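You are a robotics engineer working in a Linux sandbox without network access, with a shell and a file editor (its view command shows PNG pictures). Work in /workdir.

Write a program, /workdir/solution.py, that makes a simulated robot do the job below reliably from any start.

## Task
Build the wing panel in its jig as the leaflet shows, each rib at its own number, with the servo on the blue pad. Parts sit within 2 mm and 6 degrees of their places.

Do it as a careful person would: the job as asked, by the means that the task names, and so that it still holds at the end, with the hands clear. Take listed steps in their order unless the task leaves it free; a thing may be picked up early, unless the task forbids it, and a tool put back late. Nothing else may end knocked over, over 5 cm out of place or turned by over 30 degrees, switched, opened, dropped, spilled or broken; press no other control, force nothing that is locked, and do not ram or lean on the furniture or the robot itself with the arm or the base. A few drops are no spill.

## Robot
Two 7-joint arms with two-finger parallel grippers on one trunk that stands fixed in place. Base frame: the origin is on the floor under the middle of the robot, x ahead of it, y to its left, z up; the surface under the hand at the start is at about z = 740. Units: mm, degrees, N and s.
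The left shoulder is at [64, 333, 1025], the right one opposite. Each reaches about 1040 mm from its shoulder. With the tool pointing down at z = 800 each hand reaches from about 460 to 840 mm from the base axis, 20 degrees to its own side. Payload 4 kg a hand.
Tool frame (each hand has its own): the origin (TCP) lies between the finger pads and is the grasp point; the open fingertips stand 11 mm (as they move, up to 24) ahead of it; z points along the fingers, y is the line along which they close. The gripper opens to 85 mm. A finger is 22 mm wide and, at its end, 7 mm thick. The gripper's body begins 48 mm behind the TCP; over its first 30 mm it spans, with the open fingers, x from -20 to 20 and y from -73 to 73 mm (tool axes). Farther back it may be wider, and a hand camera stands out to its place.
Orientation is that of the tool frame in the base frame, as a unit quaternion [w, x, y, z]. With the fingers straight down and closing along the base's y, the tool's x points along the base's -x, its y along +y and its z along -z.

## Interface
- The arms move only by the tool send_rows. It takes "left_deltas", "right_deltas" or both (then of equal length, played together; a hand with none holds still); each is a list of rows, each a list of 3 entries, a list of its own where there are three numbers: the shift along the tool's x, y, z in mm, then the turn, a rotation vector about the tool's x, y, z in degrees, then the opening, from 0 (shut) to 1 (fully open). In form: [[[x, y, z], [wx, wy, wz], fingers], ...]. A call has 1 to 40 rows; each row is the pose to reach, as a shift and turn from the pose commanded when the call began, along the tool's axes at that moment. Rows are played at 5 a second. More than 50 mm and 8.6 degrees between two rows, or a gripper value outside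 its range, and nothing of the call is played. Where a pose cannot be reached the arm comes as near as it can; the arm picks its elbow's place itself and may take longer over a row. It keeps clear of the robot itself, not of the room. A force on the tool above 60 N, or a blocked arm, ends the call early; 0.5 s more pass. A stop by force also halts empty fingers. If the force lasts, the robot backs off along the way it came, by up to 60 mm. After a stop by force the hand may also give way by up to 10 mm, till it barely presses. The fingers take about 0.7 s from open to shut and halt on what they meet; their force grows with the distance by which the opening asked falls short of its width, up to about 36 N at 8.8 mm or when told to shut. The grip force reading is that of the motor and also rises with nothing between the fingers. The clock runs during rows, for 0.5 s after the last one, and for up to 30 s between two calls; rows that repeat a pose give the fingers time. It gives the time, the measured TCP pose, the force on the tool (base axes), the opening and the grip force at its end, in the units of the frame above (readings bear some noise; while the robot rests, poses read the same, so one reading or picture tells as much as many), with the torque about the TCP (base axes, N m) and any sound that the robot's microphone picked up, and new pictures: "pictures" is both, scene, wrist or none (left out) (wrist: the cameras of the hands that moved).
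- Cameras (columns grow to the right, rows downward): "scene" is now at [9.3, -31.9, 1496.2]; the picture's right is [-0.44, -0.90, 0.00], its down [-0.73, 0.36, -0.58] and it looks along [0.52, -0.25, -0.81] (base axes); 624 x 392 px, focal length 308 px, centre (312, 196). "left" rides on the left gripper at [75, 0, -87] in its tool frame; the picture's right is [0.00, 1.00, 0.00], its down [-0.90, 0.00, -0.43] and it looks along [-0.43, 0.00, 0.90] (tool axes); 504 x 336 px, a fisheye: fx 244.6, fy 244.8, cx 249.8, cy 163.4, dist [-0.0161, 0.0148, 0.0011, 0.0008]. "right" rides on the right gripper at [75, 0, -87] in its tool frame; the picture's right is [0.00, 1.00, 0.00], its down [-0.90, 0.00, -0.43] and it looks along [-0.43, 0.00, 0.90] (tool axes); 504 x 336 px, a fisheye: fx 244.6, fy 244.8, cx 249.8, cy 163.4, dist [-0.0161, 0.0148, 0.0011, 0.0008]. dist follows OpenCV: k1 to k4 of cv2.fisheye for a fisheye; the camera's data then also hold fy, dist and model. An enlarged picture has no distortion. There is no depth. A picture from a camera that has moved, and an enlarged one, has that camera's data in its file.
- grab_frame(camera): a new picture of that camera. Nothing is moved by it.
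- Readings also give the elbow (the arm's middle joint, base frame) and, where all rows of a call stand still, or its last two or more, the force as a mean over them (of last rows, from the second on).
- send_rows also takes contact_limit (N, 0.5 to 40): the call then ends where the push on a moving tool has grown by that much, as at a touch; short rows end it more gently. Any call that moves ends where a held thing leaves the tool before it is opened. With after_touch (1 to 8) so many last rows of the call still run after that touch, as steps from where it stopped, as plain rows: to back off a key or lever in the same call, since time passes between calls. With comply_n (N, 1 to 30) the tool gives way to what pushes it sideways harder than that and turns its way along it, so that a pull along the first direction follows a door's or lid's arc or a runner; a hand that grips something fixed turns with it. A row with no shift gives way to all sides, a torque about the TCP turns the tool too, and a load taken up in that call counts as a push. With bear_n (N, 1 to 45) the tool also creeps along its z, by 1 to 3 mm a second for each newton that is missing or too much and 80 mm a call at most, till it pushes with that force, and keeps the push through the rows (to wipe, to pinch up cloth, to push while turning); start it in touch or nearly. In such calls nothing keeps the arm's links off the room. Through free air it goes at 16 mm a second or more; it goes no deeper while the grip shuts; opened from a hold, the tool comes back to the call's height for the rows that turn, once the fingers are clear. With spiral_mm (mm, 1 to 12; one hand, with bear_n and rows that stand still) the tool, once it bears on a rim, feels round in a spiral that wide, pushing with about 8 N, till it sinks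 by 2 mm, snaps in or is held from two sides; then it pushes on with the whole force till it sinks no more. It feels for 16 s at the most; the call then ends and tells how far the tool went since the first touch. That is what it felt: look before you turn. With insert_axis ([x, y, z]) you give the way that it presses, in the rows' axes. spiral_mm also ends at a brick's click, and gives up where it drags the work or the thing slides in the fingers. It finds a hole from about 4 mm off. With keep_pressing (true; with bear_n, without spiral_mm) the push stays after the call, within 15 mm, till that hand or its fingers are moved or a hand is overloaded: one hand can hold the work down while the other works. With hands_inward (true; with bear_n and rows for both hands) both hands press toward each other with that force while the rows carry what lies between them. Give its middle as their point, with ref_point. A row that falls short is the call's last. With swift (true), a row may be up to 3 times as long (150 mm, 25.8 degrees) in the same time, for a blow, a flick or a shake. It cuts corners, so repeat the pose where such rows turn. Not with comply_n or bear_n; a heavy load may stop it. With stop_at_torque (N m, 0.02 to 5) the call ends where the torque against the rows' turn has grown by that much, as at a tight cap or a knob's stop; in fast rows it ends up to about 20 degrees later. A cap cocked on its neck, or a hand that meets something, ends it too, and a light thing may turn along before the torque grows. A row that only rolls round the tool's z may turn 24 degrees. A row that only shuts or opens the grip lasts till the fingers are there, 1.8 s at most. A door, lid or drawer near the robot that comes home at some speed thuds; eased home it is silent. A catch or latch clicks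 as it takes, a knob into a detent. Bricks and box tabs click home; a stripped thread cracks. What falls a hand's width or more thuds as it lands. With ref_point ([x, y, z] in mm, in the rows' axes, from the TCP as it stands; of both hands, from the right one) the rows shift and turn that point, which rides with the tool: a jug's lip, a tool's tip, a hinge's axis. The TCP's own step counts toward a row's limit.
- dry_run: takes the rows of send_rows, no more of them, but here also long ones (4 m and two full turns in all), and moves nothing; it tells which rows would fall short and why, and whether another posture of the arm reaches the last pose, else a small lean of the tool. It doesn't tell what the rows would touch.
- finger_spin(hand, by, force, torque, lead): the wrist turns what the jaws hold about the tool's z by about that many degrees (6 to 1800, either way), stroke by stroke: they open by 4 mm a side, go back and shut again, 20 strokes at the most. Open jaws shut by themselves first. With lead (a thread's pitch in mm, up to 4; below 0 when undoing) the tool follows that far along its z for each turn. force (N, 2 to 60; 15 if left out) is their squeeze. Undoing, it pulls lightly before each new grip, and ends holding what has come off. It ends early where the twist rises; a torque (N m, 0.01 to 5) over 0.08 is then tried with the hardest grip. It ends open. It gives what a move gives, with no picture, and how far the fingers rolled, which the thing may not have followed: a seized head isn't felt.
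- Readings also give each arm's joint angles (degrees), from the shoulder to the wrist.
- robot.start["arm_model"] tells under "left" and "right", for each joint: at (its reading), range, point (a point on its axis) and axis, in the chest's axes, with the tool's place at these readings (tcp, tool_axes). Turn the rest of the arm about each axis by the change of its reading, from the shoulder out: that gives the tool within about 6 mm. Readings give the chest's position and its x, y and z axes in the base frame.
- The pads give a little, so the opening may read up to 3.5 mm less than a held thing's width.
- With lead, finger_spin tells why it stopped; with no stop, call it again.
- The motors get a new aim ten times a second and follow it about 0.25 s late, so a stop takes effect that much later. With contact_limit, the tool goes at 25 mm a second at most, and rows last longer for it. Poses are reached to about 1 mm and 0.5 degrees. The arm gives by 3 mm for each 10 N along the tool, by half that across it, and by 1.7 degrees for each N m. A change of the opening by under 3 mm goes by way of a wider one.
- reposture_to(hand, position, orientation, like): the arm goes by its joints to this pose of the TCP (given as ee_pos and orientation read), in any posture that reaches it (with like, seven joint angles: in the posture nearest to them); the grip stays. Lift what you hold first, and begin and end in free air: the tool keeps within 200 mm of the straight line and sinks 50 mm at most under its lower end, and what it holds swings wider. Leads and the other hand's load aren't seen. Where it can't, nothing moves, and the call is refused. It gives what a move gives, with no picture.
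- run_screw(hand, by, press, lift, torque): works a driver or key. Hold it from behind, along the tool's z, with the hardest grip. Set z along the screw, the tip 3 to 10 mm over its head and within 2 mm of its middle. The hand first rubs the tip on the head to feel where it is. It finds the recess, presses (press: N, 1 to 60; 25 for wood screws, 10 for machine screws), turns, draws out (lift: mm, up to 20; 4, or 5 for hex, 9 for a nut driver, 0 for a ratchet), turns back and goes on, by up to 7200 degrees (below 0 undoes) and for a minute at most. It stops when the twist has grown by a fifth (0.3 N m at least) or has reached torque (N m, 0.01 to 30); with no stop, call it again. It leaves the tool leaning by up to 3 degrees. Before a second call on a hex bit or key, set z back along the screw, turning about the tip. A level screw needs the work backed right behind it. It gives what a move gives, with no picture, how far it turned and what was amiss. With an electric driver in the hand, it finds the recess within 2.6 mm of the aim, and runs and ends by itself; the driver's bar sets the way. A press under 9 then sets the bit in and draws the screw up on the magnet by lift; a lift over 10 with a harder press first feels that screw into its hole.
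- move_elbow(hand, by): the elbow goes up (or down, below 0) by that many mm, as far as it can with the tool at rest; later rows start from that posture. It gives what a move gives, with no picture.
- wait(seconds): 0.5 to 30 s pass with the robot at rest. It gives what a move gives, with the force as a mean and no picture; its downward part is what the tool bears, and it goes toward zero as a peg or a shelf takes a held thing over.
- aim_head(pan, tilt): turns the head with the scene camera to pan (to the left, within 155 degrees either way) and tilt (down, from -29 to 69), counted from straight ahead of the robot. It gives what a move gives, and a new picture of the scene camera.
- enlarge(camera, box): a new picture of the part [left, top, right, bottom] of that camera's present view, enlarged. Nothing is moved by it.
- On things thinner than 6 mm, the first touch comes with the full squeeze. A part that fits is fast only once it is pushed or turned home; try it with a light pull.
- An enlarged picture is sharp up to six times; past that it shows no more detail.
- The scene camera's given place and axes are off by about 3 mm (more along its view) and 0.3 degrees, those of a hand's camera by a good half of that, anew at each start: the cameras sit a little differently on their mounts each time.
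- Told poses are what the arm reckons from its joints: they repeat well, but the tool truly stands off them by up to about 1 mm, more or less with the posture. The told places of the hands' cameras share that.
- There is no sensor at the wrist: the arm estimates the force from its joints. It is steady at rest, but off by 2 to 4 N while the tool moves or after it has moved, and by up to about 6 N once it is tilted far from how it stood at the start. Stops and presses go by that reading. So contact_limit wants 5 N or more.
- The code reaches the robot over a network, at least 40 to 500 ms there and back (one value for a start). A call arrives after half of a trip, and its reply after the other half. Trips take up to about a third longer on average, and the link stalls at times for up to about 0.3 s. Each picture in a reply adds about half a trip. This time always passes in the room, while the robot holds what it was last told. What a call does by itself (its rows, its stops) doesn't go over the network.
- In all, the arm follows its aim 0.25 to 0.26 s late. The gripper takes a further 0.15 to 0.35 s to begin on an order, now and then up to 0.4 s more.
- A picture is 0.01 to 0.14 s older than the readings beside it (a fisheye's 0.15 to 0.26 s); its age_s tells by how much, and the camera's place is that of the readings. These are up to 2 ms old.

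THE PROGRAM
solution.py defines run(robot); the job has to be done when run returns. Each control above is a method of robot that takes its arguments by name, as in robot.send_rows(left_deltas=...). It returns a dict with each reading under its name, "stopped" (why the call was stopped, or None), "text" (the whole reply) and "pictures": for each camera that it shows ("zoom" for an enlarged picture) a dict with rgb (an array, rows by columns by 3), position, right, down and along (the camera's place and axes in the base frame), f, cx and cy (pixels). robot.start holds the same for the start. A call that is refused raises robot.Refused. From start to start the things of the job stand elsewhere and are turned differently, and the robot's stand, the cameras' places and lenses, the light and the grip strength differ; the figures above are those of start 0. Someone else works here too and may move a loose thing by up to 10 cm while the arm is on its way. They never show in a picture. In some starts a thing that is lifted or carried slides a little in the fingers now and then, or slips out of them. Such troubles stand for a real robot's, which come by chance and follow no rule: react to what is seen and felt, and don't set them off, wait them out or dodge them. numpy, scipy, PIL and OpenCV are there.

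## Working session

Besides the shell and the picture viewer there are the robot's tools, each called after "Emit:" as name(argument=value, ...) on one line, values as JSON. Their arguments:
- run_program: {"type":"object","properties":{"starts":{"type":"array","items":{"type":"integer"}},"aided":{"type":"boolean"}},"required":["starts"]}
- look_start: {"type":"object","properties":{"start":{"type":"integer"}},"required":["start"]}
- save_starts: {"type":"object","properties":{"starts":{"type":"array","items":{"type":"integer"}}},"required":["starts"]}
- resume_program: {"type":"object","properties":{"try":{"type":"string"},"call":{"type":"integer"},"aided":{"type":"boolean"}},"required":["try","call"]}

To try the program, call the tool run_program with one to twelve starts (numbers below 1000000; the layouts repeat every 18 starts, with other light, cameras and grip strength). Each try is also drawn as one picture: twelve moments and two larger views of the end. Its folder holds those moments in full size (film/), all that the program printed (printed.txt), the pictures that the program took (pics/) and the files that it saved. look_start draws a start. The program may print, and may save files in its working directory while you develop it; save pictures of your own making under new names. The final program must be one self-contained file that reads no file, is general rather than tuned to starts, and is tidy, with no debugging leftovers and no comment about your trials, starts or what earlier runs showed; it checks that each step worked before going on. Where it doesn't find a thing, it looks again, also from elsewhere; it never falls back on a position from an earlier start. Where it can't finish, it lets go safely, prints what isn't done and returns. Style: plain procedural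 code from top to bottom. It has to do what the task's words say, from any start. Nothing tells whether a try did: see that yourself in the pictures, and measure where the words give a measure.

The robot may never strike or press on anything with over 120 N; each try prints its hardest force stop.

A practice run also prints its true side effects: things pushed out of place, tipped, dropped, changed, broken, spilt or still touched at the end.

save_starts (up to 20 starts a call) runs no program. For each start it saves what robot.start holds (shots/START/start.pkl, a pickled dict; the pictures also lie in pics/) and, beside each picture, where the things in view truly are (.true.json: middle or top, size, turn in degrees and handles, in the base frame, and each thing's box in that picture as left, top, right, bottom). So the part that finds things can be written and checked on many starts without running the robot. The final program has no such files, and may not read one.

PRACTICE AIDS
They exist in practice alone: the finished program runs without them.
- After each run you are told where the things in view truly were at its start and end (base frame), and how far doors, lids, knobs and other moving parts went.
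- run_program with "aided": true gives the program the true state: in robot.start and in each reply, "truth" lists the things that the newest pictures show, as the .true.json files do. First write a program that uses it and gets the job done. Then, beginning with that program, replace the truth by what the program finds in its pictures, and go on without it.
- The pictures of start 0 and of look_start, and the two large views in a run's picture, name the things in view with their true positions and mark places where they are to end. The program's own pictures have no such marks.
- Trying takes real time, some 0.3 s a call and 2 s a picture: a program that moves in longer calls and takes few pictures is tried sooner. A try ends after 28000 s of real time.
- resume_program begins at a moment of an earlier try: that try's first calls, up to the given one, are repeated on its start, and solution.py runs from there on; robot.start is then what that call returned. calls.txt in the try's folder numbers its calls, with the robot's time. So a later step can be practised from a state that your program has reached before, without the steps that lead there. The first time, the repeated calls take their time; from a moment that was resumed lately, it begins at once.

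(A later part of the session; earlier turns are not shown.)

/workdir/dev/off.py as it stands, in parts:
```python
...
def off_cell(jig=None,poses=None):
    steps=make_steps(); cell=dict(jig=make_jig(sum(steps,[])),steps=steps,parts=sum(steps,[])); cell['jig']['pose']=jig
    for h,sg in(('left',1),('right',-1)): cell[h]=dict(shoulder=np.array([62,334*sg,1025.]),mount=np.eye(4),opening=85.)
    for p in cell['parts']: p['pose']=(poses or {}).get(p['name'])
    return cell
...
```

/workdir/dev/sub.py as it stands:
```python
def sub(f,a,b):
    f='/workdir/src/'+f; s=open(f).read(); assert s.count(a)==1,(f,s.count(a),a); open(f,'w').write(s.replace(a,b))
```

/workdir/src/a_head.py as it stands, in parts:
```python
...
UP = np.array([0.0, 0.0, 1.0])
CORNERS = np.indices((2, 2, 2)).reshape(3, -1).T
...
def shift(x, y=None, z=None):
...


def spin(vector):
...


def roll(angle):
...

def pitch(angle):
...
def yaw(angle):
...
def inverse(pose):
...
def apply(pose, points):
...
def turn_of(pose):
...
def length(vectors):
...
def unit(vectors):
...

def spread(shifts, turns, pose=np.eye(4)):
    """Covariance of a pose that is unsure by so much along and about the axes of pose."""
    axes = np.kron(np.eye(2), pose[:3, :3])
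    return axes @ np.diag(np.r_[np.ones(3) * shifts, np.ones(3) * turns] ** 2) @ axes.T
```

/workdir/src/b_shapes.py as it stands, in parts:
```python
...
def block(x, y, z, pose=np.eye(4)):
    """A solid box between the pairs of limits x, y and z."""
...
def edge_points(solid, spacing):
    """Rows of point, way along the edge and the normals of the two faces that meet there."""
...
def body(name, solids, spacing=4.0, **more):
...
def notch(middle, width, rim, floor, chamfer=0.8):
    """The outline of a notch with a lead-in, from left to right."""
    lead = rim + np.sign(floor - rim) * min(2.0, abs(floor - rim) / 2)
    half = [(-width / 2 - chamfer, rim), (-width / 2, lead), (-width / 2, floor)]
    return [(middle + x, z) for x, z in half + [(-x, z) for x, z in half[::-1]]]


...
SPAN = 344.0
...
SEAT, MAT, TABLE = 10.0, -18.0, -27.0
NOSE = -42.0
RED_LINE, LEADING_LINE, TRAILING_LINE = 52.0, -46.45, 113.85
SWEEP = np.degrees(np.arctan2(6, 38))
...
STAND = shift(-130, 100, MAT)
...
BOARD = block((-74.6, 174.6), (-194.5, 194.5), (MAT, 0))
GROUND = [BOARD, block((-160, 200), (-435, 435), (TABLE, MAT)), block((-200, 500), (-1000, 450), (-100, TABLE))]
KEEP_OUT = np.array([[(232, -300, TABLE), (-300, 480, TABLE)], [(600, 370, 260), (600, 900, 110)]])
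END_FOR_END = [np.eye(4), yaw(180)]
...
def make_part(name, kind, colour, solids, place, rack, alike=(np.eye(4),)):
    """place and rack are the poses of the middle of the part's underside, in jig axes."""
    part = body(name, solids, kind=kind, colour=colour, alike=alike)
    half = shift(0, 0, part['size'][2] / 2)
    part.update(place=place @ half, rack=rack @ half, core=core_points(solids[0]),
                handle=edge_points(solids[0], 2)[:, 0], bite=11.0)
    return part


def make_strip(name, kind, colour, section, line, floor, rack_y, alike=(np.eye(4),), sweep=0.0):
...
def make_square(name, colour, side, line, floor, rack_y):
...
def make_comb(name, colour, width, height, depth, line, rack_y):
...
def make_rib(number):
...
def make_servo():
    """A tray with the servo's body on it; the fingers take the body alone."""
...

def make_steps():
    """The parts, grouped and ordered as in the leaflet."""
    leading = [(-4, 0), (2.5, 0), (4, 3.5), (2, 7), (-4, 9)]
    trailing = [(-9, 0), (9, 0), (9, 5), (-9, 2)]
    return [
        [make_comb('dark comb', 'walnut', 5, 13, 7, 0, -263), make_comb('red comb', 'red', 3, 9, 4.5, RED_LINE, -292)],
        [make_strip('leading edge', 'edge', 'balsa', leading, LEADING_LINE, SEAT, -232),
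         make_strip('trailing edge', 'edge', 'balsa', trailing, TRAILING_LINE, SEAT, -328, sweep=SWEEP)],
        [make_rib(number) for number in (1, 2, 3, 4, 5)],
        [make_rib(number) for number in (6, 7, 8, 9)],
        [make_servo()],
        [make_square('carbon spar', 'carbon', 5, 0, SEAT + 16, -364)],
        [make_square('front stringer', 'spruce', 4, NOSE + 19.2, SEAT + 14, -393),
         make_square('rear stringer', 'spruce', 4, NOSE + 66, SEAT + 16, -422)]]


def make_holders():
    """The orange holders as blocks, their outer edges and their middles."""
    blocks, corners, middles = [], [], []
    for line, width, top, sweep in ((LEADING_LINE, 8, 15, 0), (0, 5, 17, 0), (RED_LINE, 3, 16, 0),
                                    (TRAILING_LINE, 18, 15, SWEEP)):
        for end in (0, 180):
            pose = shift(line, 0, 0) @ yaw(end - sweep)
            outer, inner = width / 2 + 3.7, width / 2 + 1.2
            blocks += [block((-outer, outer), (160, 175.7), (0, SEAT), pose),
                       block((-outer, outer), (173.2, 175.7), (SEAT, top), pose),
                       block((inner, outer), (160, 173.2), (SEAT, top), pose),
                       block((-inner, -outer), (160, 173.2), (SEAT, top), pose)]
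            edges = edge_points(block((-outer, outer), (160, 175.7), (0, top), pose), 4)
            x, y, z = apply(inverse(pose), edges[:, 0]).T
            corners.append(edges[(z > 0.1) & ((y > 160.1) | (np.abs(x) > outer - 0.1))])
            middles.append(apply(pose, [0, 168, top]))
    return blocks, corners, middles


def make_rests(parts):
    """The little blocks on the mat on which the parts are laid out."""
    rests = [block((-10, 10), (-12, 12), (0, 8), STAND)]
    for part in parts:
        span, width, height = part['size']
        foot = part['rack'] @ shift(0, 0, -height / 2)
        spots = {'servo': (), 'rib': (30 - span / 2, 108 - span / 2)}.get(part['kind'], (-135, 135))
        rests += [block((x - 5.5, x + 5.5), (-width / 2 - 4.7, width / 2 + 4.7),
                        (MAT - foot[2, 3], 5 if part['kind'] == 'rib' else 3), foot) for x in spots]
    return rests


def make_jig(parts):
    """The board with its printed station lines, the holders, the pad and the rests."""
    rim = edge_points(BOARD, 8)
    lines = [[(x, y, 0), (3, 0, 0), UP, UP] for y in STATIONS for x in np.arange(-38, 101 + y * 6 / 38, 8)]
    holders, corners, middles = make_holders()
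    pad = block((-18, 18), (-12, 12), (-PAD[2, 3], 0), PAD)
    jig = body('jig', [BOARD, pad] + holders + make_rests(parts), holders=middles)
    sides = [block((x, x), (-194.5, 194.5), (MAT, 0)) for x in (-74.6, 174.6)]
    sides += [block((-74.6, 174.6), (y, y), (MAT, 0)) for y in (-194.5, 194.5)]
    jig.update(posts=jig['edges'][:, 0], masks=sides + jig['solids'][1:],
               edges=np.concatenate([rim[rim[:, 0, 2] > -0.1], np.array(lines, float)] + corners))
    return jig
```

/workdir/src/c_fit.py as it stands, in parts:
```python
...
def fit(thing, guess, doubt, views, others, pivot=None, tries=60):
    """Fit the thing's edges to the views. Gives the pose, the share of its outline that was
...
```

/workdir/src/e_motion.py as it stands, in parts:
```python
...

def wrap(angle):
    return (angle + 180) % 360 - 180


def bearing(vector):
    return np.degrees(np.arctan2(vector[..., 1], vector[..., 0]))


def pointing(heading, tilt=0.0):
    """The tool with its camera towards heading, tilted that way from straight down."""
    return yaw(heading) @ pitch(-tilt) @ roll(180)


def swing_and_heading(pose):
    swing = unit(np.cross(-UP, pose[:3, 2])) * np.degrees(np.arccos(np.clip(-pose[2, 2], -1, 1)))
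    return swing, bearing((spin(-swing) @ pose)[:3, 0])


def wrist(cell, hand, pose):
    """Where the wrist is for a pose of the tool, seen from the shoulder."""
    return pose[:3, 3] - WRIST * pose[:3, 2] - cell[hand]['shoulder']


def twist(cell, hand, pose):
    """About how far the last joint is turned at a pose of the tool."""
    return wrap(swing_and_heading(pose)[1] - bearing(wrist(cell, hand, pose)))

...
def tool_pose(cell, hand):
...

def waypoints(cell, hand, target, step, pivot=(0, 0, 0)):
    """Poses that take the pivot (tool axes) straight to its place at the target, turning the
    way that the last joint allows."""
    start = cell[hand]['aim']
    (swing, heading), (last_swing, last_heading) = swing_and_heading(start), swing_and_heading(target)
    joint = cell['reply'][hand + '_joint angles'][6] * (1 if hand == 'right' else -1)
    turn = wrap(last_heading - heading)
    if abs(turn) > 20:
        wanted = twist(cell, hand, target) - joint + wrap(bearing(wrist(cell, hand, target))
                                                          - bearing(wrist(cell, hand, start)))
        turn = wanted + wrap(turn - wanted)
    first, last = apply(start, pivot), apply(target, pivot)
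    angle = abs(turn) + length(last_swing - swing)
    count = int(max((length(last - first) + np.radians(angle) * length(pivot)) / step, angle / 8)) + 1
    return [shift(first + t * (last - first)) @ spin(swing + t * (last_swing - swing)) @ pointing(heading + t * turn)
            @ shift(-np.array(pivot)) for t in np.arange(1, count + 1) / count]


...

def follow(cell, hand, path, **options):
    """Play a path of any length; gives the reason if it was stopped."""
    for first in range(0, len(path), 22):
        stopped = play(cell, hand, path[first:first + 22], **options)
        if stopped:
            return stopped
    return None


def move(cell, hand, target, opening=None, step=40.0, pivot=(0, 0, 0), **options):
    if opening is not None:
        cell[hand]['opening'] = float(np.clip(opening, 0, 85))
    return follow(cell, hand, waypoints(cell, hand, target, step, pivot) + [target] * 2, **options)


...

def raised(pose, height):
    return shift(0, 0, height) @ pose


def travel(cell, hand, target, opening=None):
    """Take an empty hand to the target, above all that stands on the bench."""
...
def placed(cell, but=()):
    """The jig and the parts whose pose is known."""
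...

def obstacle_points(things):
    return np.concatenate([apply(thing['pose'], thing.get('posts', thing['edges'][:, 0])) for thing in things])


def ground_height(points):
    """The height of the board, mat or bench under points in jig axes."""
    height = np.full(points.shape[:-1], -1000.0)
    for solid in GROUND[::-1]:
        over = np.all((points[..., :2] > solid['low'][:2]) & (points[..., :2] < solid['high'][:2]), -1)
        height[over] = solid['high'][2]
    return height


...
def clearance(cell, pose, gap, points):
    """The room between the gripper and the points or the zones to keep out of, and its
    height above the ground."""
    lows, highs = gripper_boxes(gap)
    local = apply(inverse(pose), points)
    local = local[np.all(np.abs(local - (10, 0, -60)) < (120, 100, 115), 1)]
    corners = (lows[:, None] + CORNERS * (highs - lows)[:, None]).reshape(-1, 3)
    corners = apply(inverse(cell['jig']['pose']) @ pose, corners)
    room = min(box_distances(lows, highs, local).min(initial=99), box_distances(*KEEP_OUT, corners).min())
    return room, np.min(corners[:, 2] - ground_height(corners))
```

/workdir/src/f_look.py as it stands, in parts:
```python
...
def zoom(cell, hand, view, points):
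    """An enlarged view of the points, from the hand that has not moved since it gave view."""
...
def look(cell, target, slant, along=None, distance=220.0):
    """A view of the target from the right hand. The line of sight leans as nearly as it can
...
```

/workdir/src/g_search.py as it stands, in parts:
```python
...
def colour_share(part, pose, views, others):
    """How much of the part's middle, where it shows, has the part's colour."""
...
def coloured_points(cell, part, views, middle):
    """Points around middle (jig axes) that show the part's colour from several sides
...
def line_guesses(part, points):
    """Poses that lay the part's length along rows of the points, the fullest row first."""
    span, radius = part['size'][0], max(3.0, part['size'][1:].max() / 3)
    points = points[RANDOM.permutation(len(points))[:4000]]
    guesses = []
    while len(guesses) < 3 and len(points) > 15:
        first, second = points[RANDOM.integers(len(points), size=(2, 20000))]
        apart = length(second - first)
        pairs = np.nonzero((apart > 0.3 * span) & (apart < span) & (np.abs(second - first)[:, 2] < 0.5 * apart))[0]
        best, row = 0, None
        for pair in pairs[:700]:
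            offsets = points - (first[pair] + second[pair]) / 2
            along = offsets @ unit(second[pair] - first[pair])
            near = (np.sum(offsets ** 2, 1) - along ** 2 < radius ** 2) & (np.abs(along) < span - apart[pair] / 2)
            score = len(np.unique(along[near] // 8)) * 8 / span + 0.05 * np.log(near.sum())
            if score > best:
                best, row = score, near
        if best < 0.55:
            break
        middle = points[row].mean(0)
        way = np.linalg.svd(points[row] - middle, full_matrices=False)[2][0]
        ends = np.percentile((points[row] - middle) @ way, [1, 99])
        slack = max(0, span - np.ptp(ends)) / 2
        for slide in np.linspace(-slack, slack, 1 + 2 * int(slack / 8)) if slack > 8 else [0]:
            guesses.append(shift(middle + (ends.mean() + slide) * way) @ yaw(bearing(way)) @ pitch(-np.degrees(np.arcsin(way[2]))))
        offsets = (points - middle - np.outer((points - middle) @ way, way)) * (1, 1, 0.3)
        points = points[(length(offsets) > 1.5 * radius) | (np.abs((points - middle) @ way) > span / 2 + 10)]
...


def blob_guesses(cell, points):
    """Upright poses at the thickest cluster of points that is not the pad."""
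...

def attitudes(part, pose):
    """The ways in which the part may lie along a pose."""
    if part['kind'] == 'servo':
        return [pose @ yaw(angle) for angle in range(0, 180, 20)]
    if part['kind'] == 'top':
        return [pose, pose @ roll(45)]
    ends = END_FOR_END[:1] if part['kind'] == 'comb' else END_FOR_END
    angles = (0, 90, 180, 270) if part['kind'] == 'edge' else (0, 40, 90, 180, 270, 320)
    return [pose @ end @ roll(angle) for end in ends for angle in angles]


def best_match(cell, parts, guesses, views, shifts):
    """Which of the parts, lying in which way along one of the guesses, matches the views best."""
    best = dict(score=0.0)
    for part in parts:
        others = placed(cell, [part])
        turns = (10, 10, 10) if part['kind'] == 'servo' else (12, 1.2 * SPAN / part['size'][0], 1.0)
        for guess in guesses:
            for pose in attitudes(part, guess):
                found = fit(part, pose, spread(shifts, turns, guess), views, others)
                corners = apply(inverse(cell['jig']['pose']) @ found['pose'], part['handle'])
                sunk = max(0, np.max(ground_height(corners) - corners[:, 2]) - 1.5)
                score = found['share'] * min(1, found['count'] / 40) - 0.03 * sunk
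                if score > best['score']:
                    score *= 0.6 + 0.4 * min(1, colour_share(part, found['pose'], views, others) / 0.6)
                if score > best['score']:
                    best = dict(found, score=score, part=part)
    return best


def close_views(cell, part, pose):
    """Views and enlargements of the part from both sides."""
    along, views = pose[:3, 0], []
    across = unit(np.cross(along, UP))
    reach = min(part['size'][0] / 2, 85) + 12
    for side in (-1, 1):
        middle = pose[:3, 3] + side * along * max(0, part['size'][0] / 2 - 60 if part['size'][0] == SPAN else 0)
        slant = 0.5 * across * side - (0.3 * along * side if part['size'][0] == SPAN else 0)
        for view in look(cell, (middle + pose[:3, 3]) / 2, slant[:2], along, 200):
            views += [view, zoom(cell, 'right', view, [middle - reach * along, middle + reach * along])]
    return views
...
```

```bash
cd /workdir; cp -r src /tmp/src_v1; python3 - <<'E'
import sys; sys.path.insert(0,'dev')
from sub import sub
# ---- head
sub('a_head.py','''def spread(shifts''','''def wrap(angle):
    return (angle + 180) % 360 - 180


def bearing(vector):
    return np.degrees(np.arctan2(vector[..., 1], vector[..., 0]))


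def raised(pose, height):
    return shift(0, 0, height) @ pose


def line_pose(middle, way):
    """The pose at middle with its x axis along way and its y axis level."""
    return shift(middle) @ yaw(bearing(way)) @ pitch(-np.degrees(np.arcsin(unit(way)[2])))


def level_line(pose):
    return line_pose(pose[:3, 3], pose[:3, 0])


def roll_of(pose):
    return np.degrees(np.arctan2(pose[2, 1], pose[2, 2]))


def spread(shifts''')
# ---- shapes
sub('b_shapes.py','(-435, 435)','(-440, 440)')
sub('b_shapes.py','''def make_rests(parts):
    """The little blocks on the mat on which the parts are laid out."""
    rests = [block((-10, 10), (-12, 12), (0, 8), STAND)]
    for part in parts:
        span, width, height = part['size']
        foot = part['rack'] @ shift(0, 0, -height / 2)
        spots = {'servo': (), 'rib': (30 - span / 2, 108 - span / 2)}.get(part['kind'], (-135, 135))
        rests += [block((x - 5.5, x + 5.5), (-width / 2 - 4.7, width / 2 + 4.7),
                        (MAT - foot[2, 3], 5 if part['kind'] == 'rib' else 3), foot) for x in spots]
    return rests
''','''def make_rests(parts):
    """The little blocks on the mat on which the parts are laid out, with and without their lips."""
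    rests, floors = [], []
    for part in parts:
        span, width, height = part['size']
        x, y, floor = part['rack'][:3, 3] - (0, 0, height / 2)
        spots, half, lip = {'servo': ([0], (10, 12), 0),
                            'rib': ([30 - span / 2, 108 - span / 2], (5.5, 6.2), 5)
                            }.get(part['kind'], ([-135, 135], (5.5, width / 2 + 4.7), 3))
        for spot in spots:
            sides = (x + spot - half[0], x + spot + half[0]), (y - half[1], y + half[1])
            rests.append(block(*sides, (MAT, floor + lip)))
            floors.append(block(*sides, (MAT, floor)))
    return rests, floors
''')
sub('b_shapes.py','''    jig = body('jig', [BOARD, pad] + holders + make_rests(parts), holders=middles)
''','''    rests, floors = make_rests(parts)
    jig = body('jig', [BOARD, pad] + holders + rests, holders=middles, floors=floors + GROUND)
    mat = edge_points(GROUND[1], 4)[:, 0]
''')
sub('b_shapes.py','''    jig.update(posts=jig['edges'][:, 0], masks=sides + jig['solids'][1:],
''','''    jig.update(posts=np.concatenate([jig['edges'][:, 0], mat[mat[:, 2] > MAT - 0.1] - 2 * UP]),
               masks=sides + jig['solids'][1:],
''')
sub('b_shapes.py','''def make_steps():
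    """The parts, grouped and ordered as in the leaflet."""''','''def make_parts():
    """The parts in the order of the leaflet."""''')
s=open('src/b_shapes.py').read(); a=s.index("    return [\n        [make_comb("); b=s.index("def make_holders")
s=s[:a]+'''    return [make_comb('dark comb', 'walnut', 5, 13, 7, 0, -263),
            make_comb('red comb', 'red', 3, 9, 4.5, RED_LINE, -292),
            make_strip('leading edge', 'edge', 'balsa', leading, LEADING_LINE, SEAT, -232),
            make_strip('trailing edge', 'edge', 'balsa', trailing, TRAILING_LINE, SEAT, -328, sweep=SWEEP),
            *[make_rib(number) for number in range(1, 10)],
            make_servo(),
            make_square('carbon spar', 'carbon', 5, 0, SEAT + 16, -364),
            make_square('front stringer', 'spruce', 4, NOSE + 19.2, SEAT + 14, -393),
            make_square('rear stringer', 'spruce', 4, NOSE + 66, SEAT + 16, -422)]


'''+s[b:]
open('src/b_shapes.py','w').write(s)
sub('b_shapes.py',"handle=edge_points(solids[0], 2)[:, 0], bite=11.0)","handle=edge_points(solids[0], 2)[:, 0], bite=11.0, grip=None, failed=[])")
# ---- motion
sub('e_motion.py','''def wrap(angle):
    return (angle + 180) % 360 - 180


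def bearing(vector):
    return np.degrees(np.arctan2(vector[..., 1], vector[..., 0]))


''','')
sub('e_motion.py','''def raised(pose, height):
    return shift(0, 0, height) @ pose


''','')
s=open('src/e_motion.py').read(); a=s.index("def waypoints("); b=s.index("def follow(")
s=s[:a]+'''def waypoints(cell, hand, target, step, load=None):
    """Poses that go straight to the target, turning the way that the last joint allows.
    With a load (its middle, in tool axes) it is the load that goes straight and stays level."""
    start, pivot = cell[hand]['aim'], np.zeros(3) if load is None else load
    (swing, heading), (last_swing, last_heading) = swing_and_heading(start), swing_and_heading(target)
    joint = cell['reply'][hand + '_joint angles'][6] * (1 if hand == 'right' else -1)
    turn = wrap(last_heading - heading)
    if abs(turn) > 20:
        wanted = twist(cell, hand, target) - joint + wrap(bearing(wrist(cell, hand, target))
                                                          - bearing(wrist(cell, hand, start)))
        turn = wanted + wrap(turn - wanted)
    carried = 0 if load is None else turn
    last_swing = apply(yaw(-carried), last_swing)
    first, last = apply(start, pivot), apply(target, pivot)
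    angle = abs(turn) + length(last_swing - swing)
    count = int(max((length(last - first) + np.radians(angle) * length(pivot)) / step, angle / 8)) + 1
    return [shift(first + t * (last - first)) @ yaw(t * carried) @ spin(swing + t * (last_swing - swing))
            @ pointing(heading + t * (turn - carried)) @ shift(-pivot) for t in np.arange(1, count + 1) / count]


def play(cell, hand, path, **options):
    """Play a path; gives the reason if it was cut short. The aim is the pose that the arm was
    last told, drawn towards its readings."""
    arm = cell[hand]
    steps = [inverse(arm['aim']) @ pose for pose in path]
    rows = [[step[:3, 3].tolist(), turn_of(step).tolist(), arm['opening'] / 85] for step in steps]
    cell['reply'] = cell['robot'].send_rows(**{hand + '_deltas': rows}, **options)
    error = inverse(path[-1]) @ tool_pose(cell, hand)
    off = max(length(error[:3, 3]), 2.2 * length(turn_of(error)))
    share = 1.0 if cell['reply']['stopped'] or off > 1.8 else 0.3
    arm['aim'] = path[-1] @ shift(share * error[:3, 3]) @ spin(share * turn_of(error))
    return cell['reply']['stopped'] or ('out of reach' if off > 8 else None)


'''+s[b:]
open('src/e_motion.py','w').write(s)
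sub('e_motion.py','''def move(cell, hand, target, opening=None, step=40.0, pivot=(0, 0, 0), **options):
    if opening is not None:
        cell[hand]['opening'] = float(np.clip(opening, 0, 85))
    return follow(cell, hand, waypoints(cell, hand, target, step, pivot) + [target] * 2, **options)
''','''def move(cell, hand, target, opening=None, step=40.0, load=None):
    if opening is not None:
        cell[hand]['opening'] = float(np.clip(opening, 0, 85))
    return follow(cell, hand, waypoints(cell, hand, target, step, load) + [target] * 2)


def roll_hand(cell, hand, angle):
    """Turn the hand about the line of its fingers."""
    start, count = cell[hand]['aim'], int(abs(angle) / 8) + 1
    return follow(cell, hand, [start @ yaw(angle * min(1, (i + 1) / count)) for i in range(count + 2)])
''')
sub('e_motion.py','''def ground_height(points):
    """The height of the board, mat or bench under points in jig axes."""
    height = np.full(points.shape[:-1], -1000.0)
    for solid in GROUND[::-1]:''','''def ground_height(points, floors=GROUND):
    """The height of the board, mat or bench under points in jig axes."""
    height = np.full(points.shape[:-1], -1000.0)
    for solid in floors[::-1]:''')
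sub('e_motion.py','''    corners = (lows[:, None] + CORNERS * (highs - lows)[:, None]).reshape(-1, 3)
''','''    corners = (lows[:, None] + CORNERS * (highs - lows)[:, None] + (CORNERS - 0.5) * (2, 2, 0)).reshape(-1, 3)
''')
sub('e_motion.py','''def obstacle_points(things):''','''def core_of(part, pose=None):
    return apply(part['pose'] if pose is None else pose, part['core'])


def apart(part, pose, other):
    """The largest distance between the part's points in two poses."""
    return length(apply(pose, part['edges'][:, 0]) - apply(other, part['edges'][:, 0])).max()


def obstacle_points(things):''')
# ---- search
s=open('src/g_search.py').read(); a=s.index("def attitudes(")
s=s[:a]+'''def attitudes(part, pose):
    """The ways in which the part may lie along the line of a pose."""
    if part['kind'] == 'servo':
        return [pose @ yaw(angle) for angle in range(0, 180, 20)]
    ends = END_FOR_END if part['kind'] in ('rib', 'edge') else END_FOR_END[:1]
    angles = dict(top=(0, 45), edge=(0, 90, 180, 270)).get(part['kind'], (0, 45, 90, 180, 270, 315))
    return [level_line(pose) @ end @ roll(angle) for end in ends for angle in angles]


def resting(cell, part, pose):
    """The pose near this one in which the part would lie still on the ground or on the rests."""
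    jig = cell['jig']
    local = inverse(jig['pose']) @ pose
    heading, face = shift(local[:3, 3]) @ yaw(bearing(local[:3, 0])), roll(90 * np.round(roll_of(local) / 90))
    points, slopes = apply(heading @ face, part['edges'][:, 0]), np.linspace(-0.2, 0.2, 401)
    lifts = np.max(ground_height(points, jig['floors']) - points[:, 2] - slopes[:, None] * part['edges'][:, 0, 0], 1)
    best = np.argmin(lifts)
    return jig['pose'] @ raised(heading, lifts[best]) @ pitch(-np.degrees(np.arctan(slopes[best]))) @ face


def match(cell, part, guess, views, shifts, rolling=12.0):
    """Fit the part to the views. The score favours a part that lies still and upright."""
    others, rest = placed(cell, [part]), resting(cell, part, guess)
    tipping, turning = np.degrees(np.array(shifts[:0:-1]) / max(part['size'][0] / 2, 25))
    starts = [(guess, spread(shifts, (rolling, tipping, turning), level_line(guess)))]
    if 1 < apart(part, guess, rest) < 3 * shifts[2] + 2:
        starts.append((rest, spread((*shifts[:2], 0.3), (1, 0.15, turning), level_line(rest))))
    fits = [fit(part, start, doubt, views, others) for start, doubt in starts]
    for found in fits:
        rest = resting(cell, part, found['pose'])
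        still = apart(part, found['pose'], rest) < 2.6
        points = apply(inverse(cell['jig']['pose']) @ found['pose'], part['handle'])
        sunk = max(0, np.max(ground_height(points) - points[:, 2]) - 2.5)
        upright = max((found['pose'] @ alike)[2, 2] for alike in part['alike'])
        toppled = (1 - upright) * (0.05 if part['kind'] == 'edge' else 0.02)
        found['colour'] = colour_share(part, found['pose'], views, others)
        score = found['share'] * min(1, found['count'] / 40) - 0.05 * (not still) - 0.03 * sunk - toppled
        found.update(part=part, pose=rest if still else found['pose'],
                     score=score * (0.6 + 0.4 * min(1, found['colour'] / 0.6)))
    return max(fits, key=lambda found: found['score'])


def best_match(cell, candidates, views, shifts):
    return max((match(cell, part, guess, views, shifts) for part, guess in candidates),
               key=lambda found: found['score'], default=dict(score=0.0))


def identify(cell, parts, pose, views):
    """Which of the parts lies along the pose, where along it and which side up."""
    found = best_match(cell, [(part, guess) for part in parts for guess in attitudes(part, pose)], views, (5, 5, 5))
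    reach = int(found['part']['size'][0] / 34)
    slides = [(found['part'], found['pose'] @ shift(12 * step, 0, 0)) for step in range(-reach, reach + 1)]
    pose = best_match(cell, slides, views, (5, 1.5, 1.5))['pose']
    return best_match(cell, [(part, guess) for part in parts for guess in attitudes(part, pose)], views, (3, 2, 2))


def close_views(cell, part, pose):
    """Views and enlargements of the part from both sides."""
    along, views = pose[:3, 0], []
    across = unit(np.cross(along, UP))
    reach, long = min(part['size'][0] / 2, 85) + 12, part['size'][0] == SPAN
    for side in (-1, 1):
        middle = pose[:3, 3] + 112 * long * side * along
        slant = side * (0.5 * across - 0.3 * long * along)
        for view in look(cell, (middle + pose[:3, 3]) / 2, slant[:2], along, 200):
            views += [view, zoom(cell, 'right', view, [middle - reach * along, middle + reach * along])]
    return views


def confirm(cell, part, views, doubt=2.0):
    """Refine the pose of a part where the views show it; forget it where they show that it has gone."""
    found = match(cell, part, part['pose'], views, (doubt, doubt, doubt), 3.0)
    if found['count'] < 40:
        return False
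    there = found['share'] > 0.48 and found['colour'] > 0.25
    part['last'], part['pose'] = part['pose'], found['pose'] if there else None
    return there


def look_round(cell, middle):
    """Views of a place (jig axes) from four sides; parts that have gone from there are forgotten."""
    target, views = apply(cell['jig']['pose'], [*middle, -10]), []
    for slant in ((0.45, 0), (0, 0.45), (-0.35, 0), (0, -0.45)):
        views += look(cell, target, slant, distance=250)
    for part in placed(cell)[1:]:
        if length(part['pose'][:2, 3] - target[:2]) < 170:
            confirm(cell, part, views, 1.2)
    return views


def search_at(cell, part, middle, views):
    """Whether the part shows around a place. Other lost parts that turn up are noted too."""
    best = dict(score=0.0)
    for _ in range(4):
        points = coloured_points(cell, part, views, middle)
        guesses = blob_guesses(cell, points) if part['kind'] == 'servo' else line_guesses(part, points)
        near = [view for view in views if view['dist'] is not None][-5:]
        rough = best_match(cell, [(part, pose) for guess in guesses for pose in attitudes(part, guess)[::2]],
                           near, (4, 3, 4))
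        if rough['score'] < 0.25:
            break
        close = close_views(cell, part, rough['pose'])
        views += close
        lost = [other for other in cell['parts'] if other['pose'] is None and other['colour'] == part['colour']]
        found = identify(cell, lost, rough['pose'], close + near[-2:])
        if found['score'] > 0.58:
            found['part']['pose'] = found['pose']
        if part['pose'] is not None:
            return True
        if found['part'] is part and found['score'] > best['score']:
            best = found
    if best['score'] > 0.47:
        part['pose'] = best['pose']
    return part['pose'] is not None


def search(cell, part):
    """Look for a lost part, first around where it was last and then all over the bench."""
    last = np.clip(apply(inverse(cell['jig']['pose']), part['last'][:3, 3])[:2], (-120, -520), (110, 340))
    places = [(20, y) for y in (-700, -500, -300, -100, 100, 320)] + [(-120, y) for y in (-350, -100, 150)]
    views = []
    for middle in [last] + sorted(places, key=lambda place: length(place - last)):
        views += look_round(cell, middle)
        if search_at(cell, part, middle, views):
            return True
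    return False
'''
open('src/g_search.py','w').write(s)
sub('g_search.py',"guesses.append(shift(middle + (ends.mean() + slide) * way) @ yaw(bearing(way)) @ pitch(-np.degrees(np.arcsin(way[2]))))","guesses.append(line_pose(middle + (ends.mean() + slide) * way, way))")
sub('g_search.py',"np.linspace(-slack, slack, 1 + 2 * int(slack / 8)) if slack > 8 else [0]","(-slack, 0, slack) if slack > 12 else [0]")
E
sed -i "s/steps=make_steps(); cell=dict(jig=make_jig(sum(steps,\[\])),steps=steps,parts=sum(steps,\[\]))/parts=make_parts(); cell=dict(jig=make_jig(parts),parts=parts)/" dev/off.py; grep -n "make_parts" dev/off.py
```

```text
47:    parts=make_parts(); cell=dict(jig=make_jig(parts),parts=parts); cell['jig']['pose']=jig
```

```bash
cd /workdir; ls; ls src dev runs | head -100; wc -l src/*.py; cat dev/build.py
```

```text
dev
pics
runs
shots
solution.py
src
start0
v
dev:
ba.pkl
ba.py
build.py
lg.sh
lib0.py
mont.py
off.py
show.py
sub.py
t1.py
t2.py
t_mech.py
tail.py
tools.py

runs:
002_start0
003_start0
004_start0
005_start0
006_start0
007_start0
007_start10
007_start13
007_start15
007_start2
007_start3
008_start3
009_start3
010_start3
011_start1
011_start12
011_start15
011_start4
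011_start7
011_start8
012_start4
013_start3
014_start0
014_start1
014_start10
014_start12
014_start13
014_start17
014_start2
014_start4
014_start6
014_start7

src:
a_head.py
b_shapes.py
c_fit.py
d_hand.py
e_motion.py
f_look.py
g_search.py
h_grasp.py
i_seat.py
k_run.py
   99 src/a_head.py
  213 src/b_shapes.py
  144 src/c_fit.py
   45 src/d_hand.py
  178 src/e_motion.py
  136 src/f_look.py
  259 src/g_search.py
  224 src/h_grasp.py
  113 src/i_seat.py
   97 src/k_run.py
 1508 total
import sys, glob
parts=[open(f).read() for f in sorted(glob.glob('/workdir/src/[a-z]_*.py'))]
text=parts[0].rstrip('\n')+'\n'
for p in parts[1:]: text+='\n\n'+p.strip('\n')+'\n'
for f in sys.argv[1:]: text+='\n\n'+open('/workdir/dev/'+f+'.py').read()
open('/workdir/solution.py','w').write(text)
print(len(text.split('\n')),'lines')
```

```bash
cd /workdir; cat src/a_head.py src/b_shapes.py
```

```text
"""Builds the wing panel in its jig.

The right hand fetches and sets the parts; the left hand's camera watches from the side.
Every pose is measured by fitting the edges of a model of the thing to the pictures.
Poses are 4 x 4 matrices in the base frame; lengths are in mm and angles in degrees.
"""
import cv2
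import numpy as np
from scipy.ndimage import gaussian_filter1d
from scipy.optimize import least_squares
from scipy.spatial import cKDTree
from scipy.spatial.transform import Rotation

RANDOM = np.random.default_rng(0)
UP = np.array([0.0, 0.0, 1.0])
CORNERS = np.indices((2, 2, 2)).reshape(3, -1).T


# ---------------------------------------------------------------- poses

def shift(x, y=None, z=None):
    pose = np.eye(4)
    pose[:3, 3] = x if y is None else (x, y, z)
    return pose


def spin(vector):
    pose = np.eye(4)
    pose[:3, :3] = Rotation.from_rotvec(np.array(vector, float), degrees=True).as_matrix()
    return pose


def roll(angle):
    return spin([angle, 0, 0])


def pitch(angle):
    return spin([0, angle, 0])


def yaw(angle):
    return spin([0, 0, angle])


def inverse(pose):
    return np.linalg.inv(pose)


def apply(pose, points):
    return np.asarray(points, float) @ pose[:3, :3].T + pose[:3, 3]


def turn_of(pose):
    return Rotation.from_matrix(pose[:3, :3]).as_rotvec(degrees=True)


def nudge(step, pivot):
    """The motion that turns about pivot by step[3:] and then shifts by step[:3]."""
    return shift(pivot + step[:3]) @ spin(step[3:]) @ shift(-pivot)


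def length(vectors):
    return np.linalg.norm(vectors, axis=-1)


def unit(vectors):
    return vectors / (length(vectors)[..., None] + 1e-12)


def wrap(angle):
    return (angle + 180) % 360 - 180


def bearing(vector):
    return np.degrees(np.arctan2(vector[..., 1], vector[..., 0]))


def raised(pose, height):
    return shift(0, 0, height) @ pose


def line_pose(middle, way):
    """The pose at middle with its x axis along way and its y axis level."""
    return shift(middle) @ yaw(bearing(way)) @ pitch(-np.degrees(np.arcsin(unit(way)[2])))


def level_line(pose):
    return line_pose(pose[:3, 3], pose[:3, 0])


def roll_of(pose):
    return np.degrees(np.arctan2(pose[2, 1], pose[2, 2]))


def spread(shifts, turns, pose=np.eye(4)):
    """Covariance of a pose that is unsure by so much along and about the axes of pose."""
    axes = np.kron(np.eye(2), pose[:3, :3])
    return axes @ np.diag(np.r_[np.ones(3) * shifts, np.ones(3) * turns] ** 2) @ axes.T


# ---------------------------------------------------------------- shapes

def prism(outline, axis, low, high, pose=np.eye(4)):
    """A solid: an outline in two of the axes, drawn out from low to high along the third."""
    outline = np.array(outline, np.float32)
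    if cv2.contourArea(outline, True) < 0:
        outline = outline[::-1]
    corner = outline.min(0)
    size = np.ceil(np.ptp(outline, axis=0) * 4).astype(int) + 1
    filled = np.zeros(size[::-1], np.uint8)
    cv2.fillPoly(filled, [np.round((outline - corner) * 4).astype(np.int32)], 1)
    return dict(outline=outline.astype(float), axis=axis, pose=pose, filled=filled,
                low=np.insert(corner, axis, low), high=np.insert(outline.max(0), axis, high))


def block(x, y, z, pose=np.eye(4)):
    """A solid box between the pairs of limits x, y and z."""
    low, high = np.sort([x, y, z], axis=1).T.astype(float)
    outline = np.array([[low[0], low[1]], [high[0], low[1]], [high[0], high[1]], [low[0], high[1]]])
    return dict(outline=outline, axis=2, pose=pose, filled=None, low=low, high=high)


def edge_points(solid, spacing):
    """Rows of point, way along the edge and the normals of the two faces that meet there."""
    axis, outline = solid['axis'], solid['outline']
    ends = solid['low'][axis], solid['high'][axis]
    sides = np.roll(outline, -1, 0) - outline
    normals = np.insert(unit(sides[:, ::-1] * [1, -1]), axis, 0, 1)
    edges = []
    for i, (corner, side) in enumerate(zip(outline, sides)):
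        for end, sign in zip(ends, (-1, 1)):
            edges.append((np.insert(corner, axis, end), np.insert(side, axis, 0),
                          normals[i], sign * np.eye(3)[axis]))
        if normals[i - 1] @ np.insert(side, axis, 0) < 0:
            edges.append((np.insert(corner, axis, ends[0]), (ends[1] - ends[0]) * np.eye(3)[axis],
                          normals[i - 1], normals[i]))
    rows = []
    for start, way, first, second in edges:
        count = max(2, round(length(way) / spacing)) if length(way) > 2.4 else 0
        rows += [[start + way * (i + 1) / (count + 1), way / (count + 1), first, second] for i in range(count)]
    rows = np.array(rows) @ solid['pose'][:3, :3].T
    rows[:, 0] += solid['pose'][:3, 3]
    return rows


def within(solid, points):
    """Whether points, given in the solid's own axes, lie inside its outline."""
    if solid['filled'] is None:
        return np.ones(points.shape[:-1], bool)
    cells = np.round(np.delete(points - solid['low'], solid['axis'], -1) * 4).astype(int)
    cells = np.clip(cells, 0, np.array(solid['filled'].shape[::-1]) - 1)
    return solid['filled'][cells[..., 1], cells[..., 0]] > 0


def core_points(solid):
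    """Points along the middle of a solid."""
    size = solid['high'] - solid['low']
    counts = np.maximum(1, np.round(size / 5)).astype(int)
    steps = [low + (np.arange(n) + 0.5) * extent / n for low, extent, n in zip(solid['low'], size, counts)]
    points = np.stack(np.meshgrid(*steps), -1).reshape(-1, 3)
    inner = [within(solid, points + offset) for offset in np.r_[np.eye(3), -np.eye(3)]]
    return apply(solid['pose'], points[np.all(inner, 0)])


def body(name, solids, spacing=4.0, **more):
    edges = np.concatenate([edge_points(solid, spacing) for solid in solids])
    size = np.ptp(edges[:, 0], axis=0)
    return dict(name=name, solids=solids, edges=edges, size=size, pose=None, **more)


def notch(middle, width, rim, floor, chamfer=0.8):
    """The outline of a notch with a lead-in, from left to right."""
    lead = rim + np.sign(floor - rim) * min(2.0, abs(floor - rim) / 2)
    half = [(-width / 2 - chamfer, rim), (-width / 2, lead), (-width / 2, floor)]
    return [(middle + x, z) for x, z in half + [(-x, z) for x, z in half[::-1]]]


# ---------------------------------------------------------------- the kit, as drawn
# Jig axes: the origin is on the board where station 5 crosses the dark comb; x runs along
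# the ribs towards their tails and y towards station 1. A part's origin is the middle of
# its bounding box, with x along it and z up as it sits in the jig.

SPAN = 344.0
STATIONS = 152.0 - 38.0 * np.arange(9)
SEAT, MAT, TABLE = 10.0, -18.0, -27.0
NOSE = -42.0
RED_LINE, LEADING_LINE, TRAILING_LINE = 52.0, -46.45, 113.85
SWEEP = np.degrees(np.arctan2(6, 38))
PAD = shift(26.5, 19, 13)
STAND = shift(-130, 100, MAT)
RIB_RACK = {3: (102, 265), 1: (102, 305), 4: (102, 345), 2: (102, 385),
            8: (-82, 245), 6: (-82, 285), 9: (-82, 325), 5: (-82, 365), 7: (-82, 405)}
BOARD = block((-74.6, 174.6), (-194.5, 194.5), (MAT, 0))
GROUND = [BOARD, block((-160, 200), (-440, 440), (TABLE, MAT)), block((-200, 500), (-1000, 450), (-100, TABLE))]
KEEP_OUT = np.array([[(232, -300, TABLE), (-300, 480, TABLE)], [(600, 370, 260), (600, 900, 110)]])
END_FOR_END = [np.eye(4), yaw(180)]
ANY_SIDE_UP = [turn @ roll(angle) for turn in END_FOR_END for angle in (0, 90, 180, 270)]


def make_part(name, kind, colour, solids, place, rack, alike=(np.eye(4),)):
    """place and rack are the poses of the middle of the part's underside, in jig axes."""
    part = body(name, solids, kind=kind, colour=colour, alike=alike)
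    half = shift(0, 0, part['size'][2] / 2)
    part.update(place=place @ half, rack=rack @ half, core=core_points(solids[0]),
                handle=edge_points(solids[0], 2)[:, 0], bite=11.0, grip=None, failed=[])
    return part


def make_strip(name, kind, colour, section, line, floor, rack_y, alike=(np.eye(4),), sweep=0.0):
    section = np.array(section, float)
    solid = prism(section - (section.min(0) + section.max(0)) / 2, 0, -SPAN / 2, SPAN / 2)
    return make_part(name, kind, colour, [solid], shift(line, 0, floor) @ yaw(90 - sweep),
                     shift(20, rack_y, -6), alike)


def make_square(name, colour, side, line, floor, rack_y):
    section = [(0, 0), (side, 0), (side, side), (0, side)]
    return make_strip(name, 'top', colour, section, line, floor, rack_y, ANY_SIDE_UP)


def make_comb(name, colour, width, height, depth, line, rack_y):
    top = [point for y in STATIONS[::-1] for point in notch(y, 3.6, height, height - depth)]
    outline = [(-SPAN / 2, 0), (-SPAN / 2, height)] + top + [(SPAN / 2, height), (SPAN / 2, 0)]
    solid = prism(np.array(outline) - [0, height / 2], 1, -width / 2, width / 2)
    return make_part(name, 'comb', colour, [solid], shift(line, 0, SEAT) @ yaw(90),
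                     shift(20, rack_y, -6), END_FOR_END)


def make_rib(number):
    chord = 176.0 - 6 * number
    top = [(0, 9), (3, 11.6), (7, 14.2), (11.5, 16.2), (16.2, 17.8), (17, 14), (21.4, 14), (22.2, 19.1), (30, 20.5)]
    top += notch(42, 5.5, 21, 16) + [(55, 20.8)] + notch(66, 4.5, 20.2, 16)
    tail = [(62 + t * (chord - 62), 20.4 - 15.4 * t ** 1.47) for t in (0.3, 0.5, 0.75, 1)] + [(chord, 0)]
    bottom = [(0, 0)] + notch(42, 5.5, 0, 6) + notch(94, 3.5, 0, 4.5)
    solid = prism(np.array(top + tail + bottom[::-1]) - [chord / 2, 10.5], 1, -1.5, 1.5)
    return make_part(f'rib {number}', 'rib', 'ply', [solid], shift(NOSE + chord / 2, STATIONS[number - 1], SEAT),
                     shift(*RIB_RACK[number], -10))


def make_servo():
    """A tray with the servo's body on it; the fingers take the body alone."""
    solids = [block((-16.7, 16.7), (-23.1, 23.1), (-6, -3)), block((-10.7, 10.7), (-8.1, 8.1), (-3, 6))]
    servo = make_part('servo', 'servo', 'blue', solids, PAD @ yaw(90), STAND @ shift(0, 0, 8), END_FOR_END)
    servo.update(core=core_points(solids[1]), handle=edge_points(solids[1], 2)[:, 0], bite=6.0)
    return servo


def make_parts():
    """The parts in the order of the leaflet."""
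    leading = [(-4, 0), (2.5, 0), (4, 3.5), (2, 7), (-4, 9)]
    trailing = [(-9, 0), (9, 0), (9, 5), (-9, 2)]
    return [make_comb('dark comb', 'walnut', 5, 13, 7, 0, -263),
            make_comb('red comb', 'red', 3, 9, 4.5, RED_LINE, -292),
            make_strip('leading edge', 'edge', 'balsa', leading, LEADING_LINE, SEAT, -232),
            make_strip('trailing edge', 'edge', 'balsa', trailing, TRAILING_LINE, SEAT, -328, sweep=SWEEP),
            *[make_rib(number) for number in range(1, 10)],
            make_servo(),
            make_square('carbon spar', 'carbon', 5, 0, SEAT + 16, -364),
            make_square('front stringer', 'spruce', 4, NOSE + 19.2, SEAT + 14, -393),
            make_square('rear stringer', 'spruce', 4, NOSE + 66, SEAT + 16, -422)]


def make_holders():
    """The orange holders as blocks, their outer edges and their middles."""
    blocks, corners, middles = [], [], []
    for line, width, top, sweep in ((LEADING_LINE, 8, 15, 0), (0, 5, 17, 0), (RED_LINE, 3, 16, 0),
                                    (TRAILING_LINE, 18, 15, SWEEP)):
        for end in (0, 180):
            pose = shift(line, 0, 0) @ yaw(end - sweep)
            outer, inner = width / 2 + 3.7, width / 2 + 1.2
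            blocks += [block((-outer, outer), (160, 175.7), (0, SEAT), pose),
                       block((-outer, outer), (173.2, 175.7), (SEAT, top), pose),
                       block((inner, outer), (160, 173.2), (SEAT, top), pose),
                       block((-inner, -outer), (160, 173.2), (SEAT, top), pose)]
            edges = edge_points(block((-outer, outer), (160, 175.7), (0, top), pose), 4)
            x, y, z = apply(inverse(pose), edges[:, 0]).T
            corners.append(edges[(z > 0.1) & ((y > 160.1) | (np.abs(x) > outer - 0.1))])
            middles.append(apply(pose, [0, 168, top]))
    return blocks, corners, middles


def make_rests(parts):
    """The little blocks on the mat on which the parts are laid out, with and without their lips."""
    rests, floors = [], []
    for part in parts:
        span, width, height = part['size']
        x, y, floor = part['rack'][:3, 3] - (0, 0, height / 2)
        spots, half, lip = {'servo': ([0], (10, 12), 0),
                            'rib': ([30 - span / 2, 108 - span / 2], (5.5, 6.2), 5)
                            }.get(part['kind'], ([-135, 135], (5.5, width / 2 + 4.7), 3))
        for spot in spots:
            sides = (x + spot - half[0], x + spot + half[0]), (y - half[1], y + half[1])
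            rests.append(block(*sides, (MAT, floor + lip)))
            floors.append(block(*sides, (MAT, floor)))
    return rests, floors


def make_jig(parts):
    """The board with its printed station lines, the holders, the pad and the rests."""
    rim = edge_points(BOARD, 8)
    lines = [[(x, y, 0), (3, 0, 0), UP, UP] for y in STATIONS for x in np.arange(-38, 101 + y * 6 / 38, 8)]
    holders, corners, middles = make_holders()
    pad = block((-18, 18), (-12, 12), (-PAD[2, 3], 0), PAD)
    rests, floors = make_rests(parts)
    jig = body('jig', [BOARD, pad] + holders + rests, holders=middles, floors=floors + GROUND)
    mat = edge_points(GROUND[1], 4)[:, 0]
    sides = [block((x, x), (-194.5, 194.5), (MAT, 0)) for x in (-74.6, 174.6)]
    sides += [block((-74.6, 174.6), (y, y), (MAT, 0)) for y in (-194.5, 194.5)]
    jig.update(posts=np.concatenate([jig['edges'][:, 0], mat[mat[:, 2] > MAT - 0.1] - 2 * UP]),
               masks=sides + jig['solids'][1:],
               edges=np.concatenate([rim[rim[:, 0, 2] > -0.1], np.array(lines, float)] + corners))
    return jig
```

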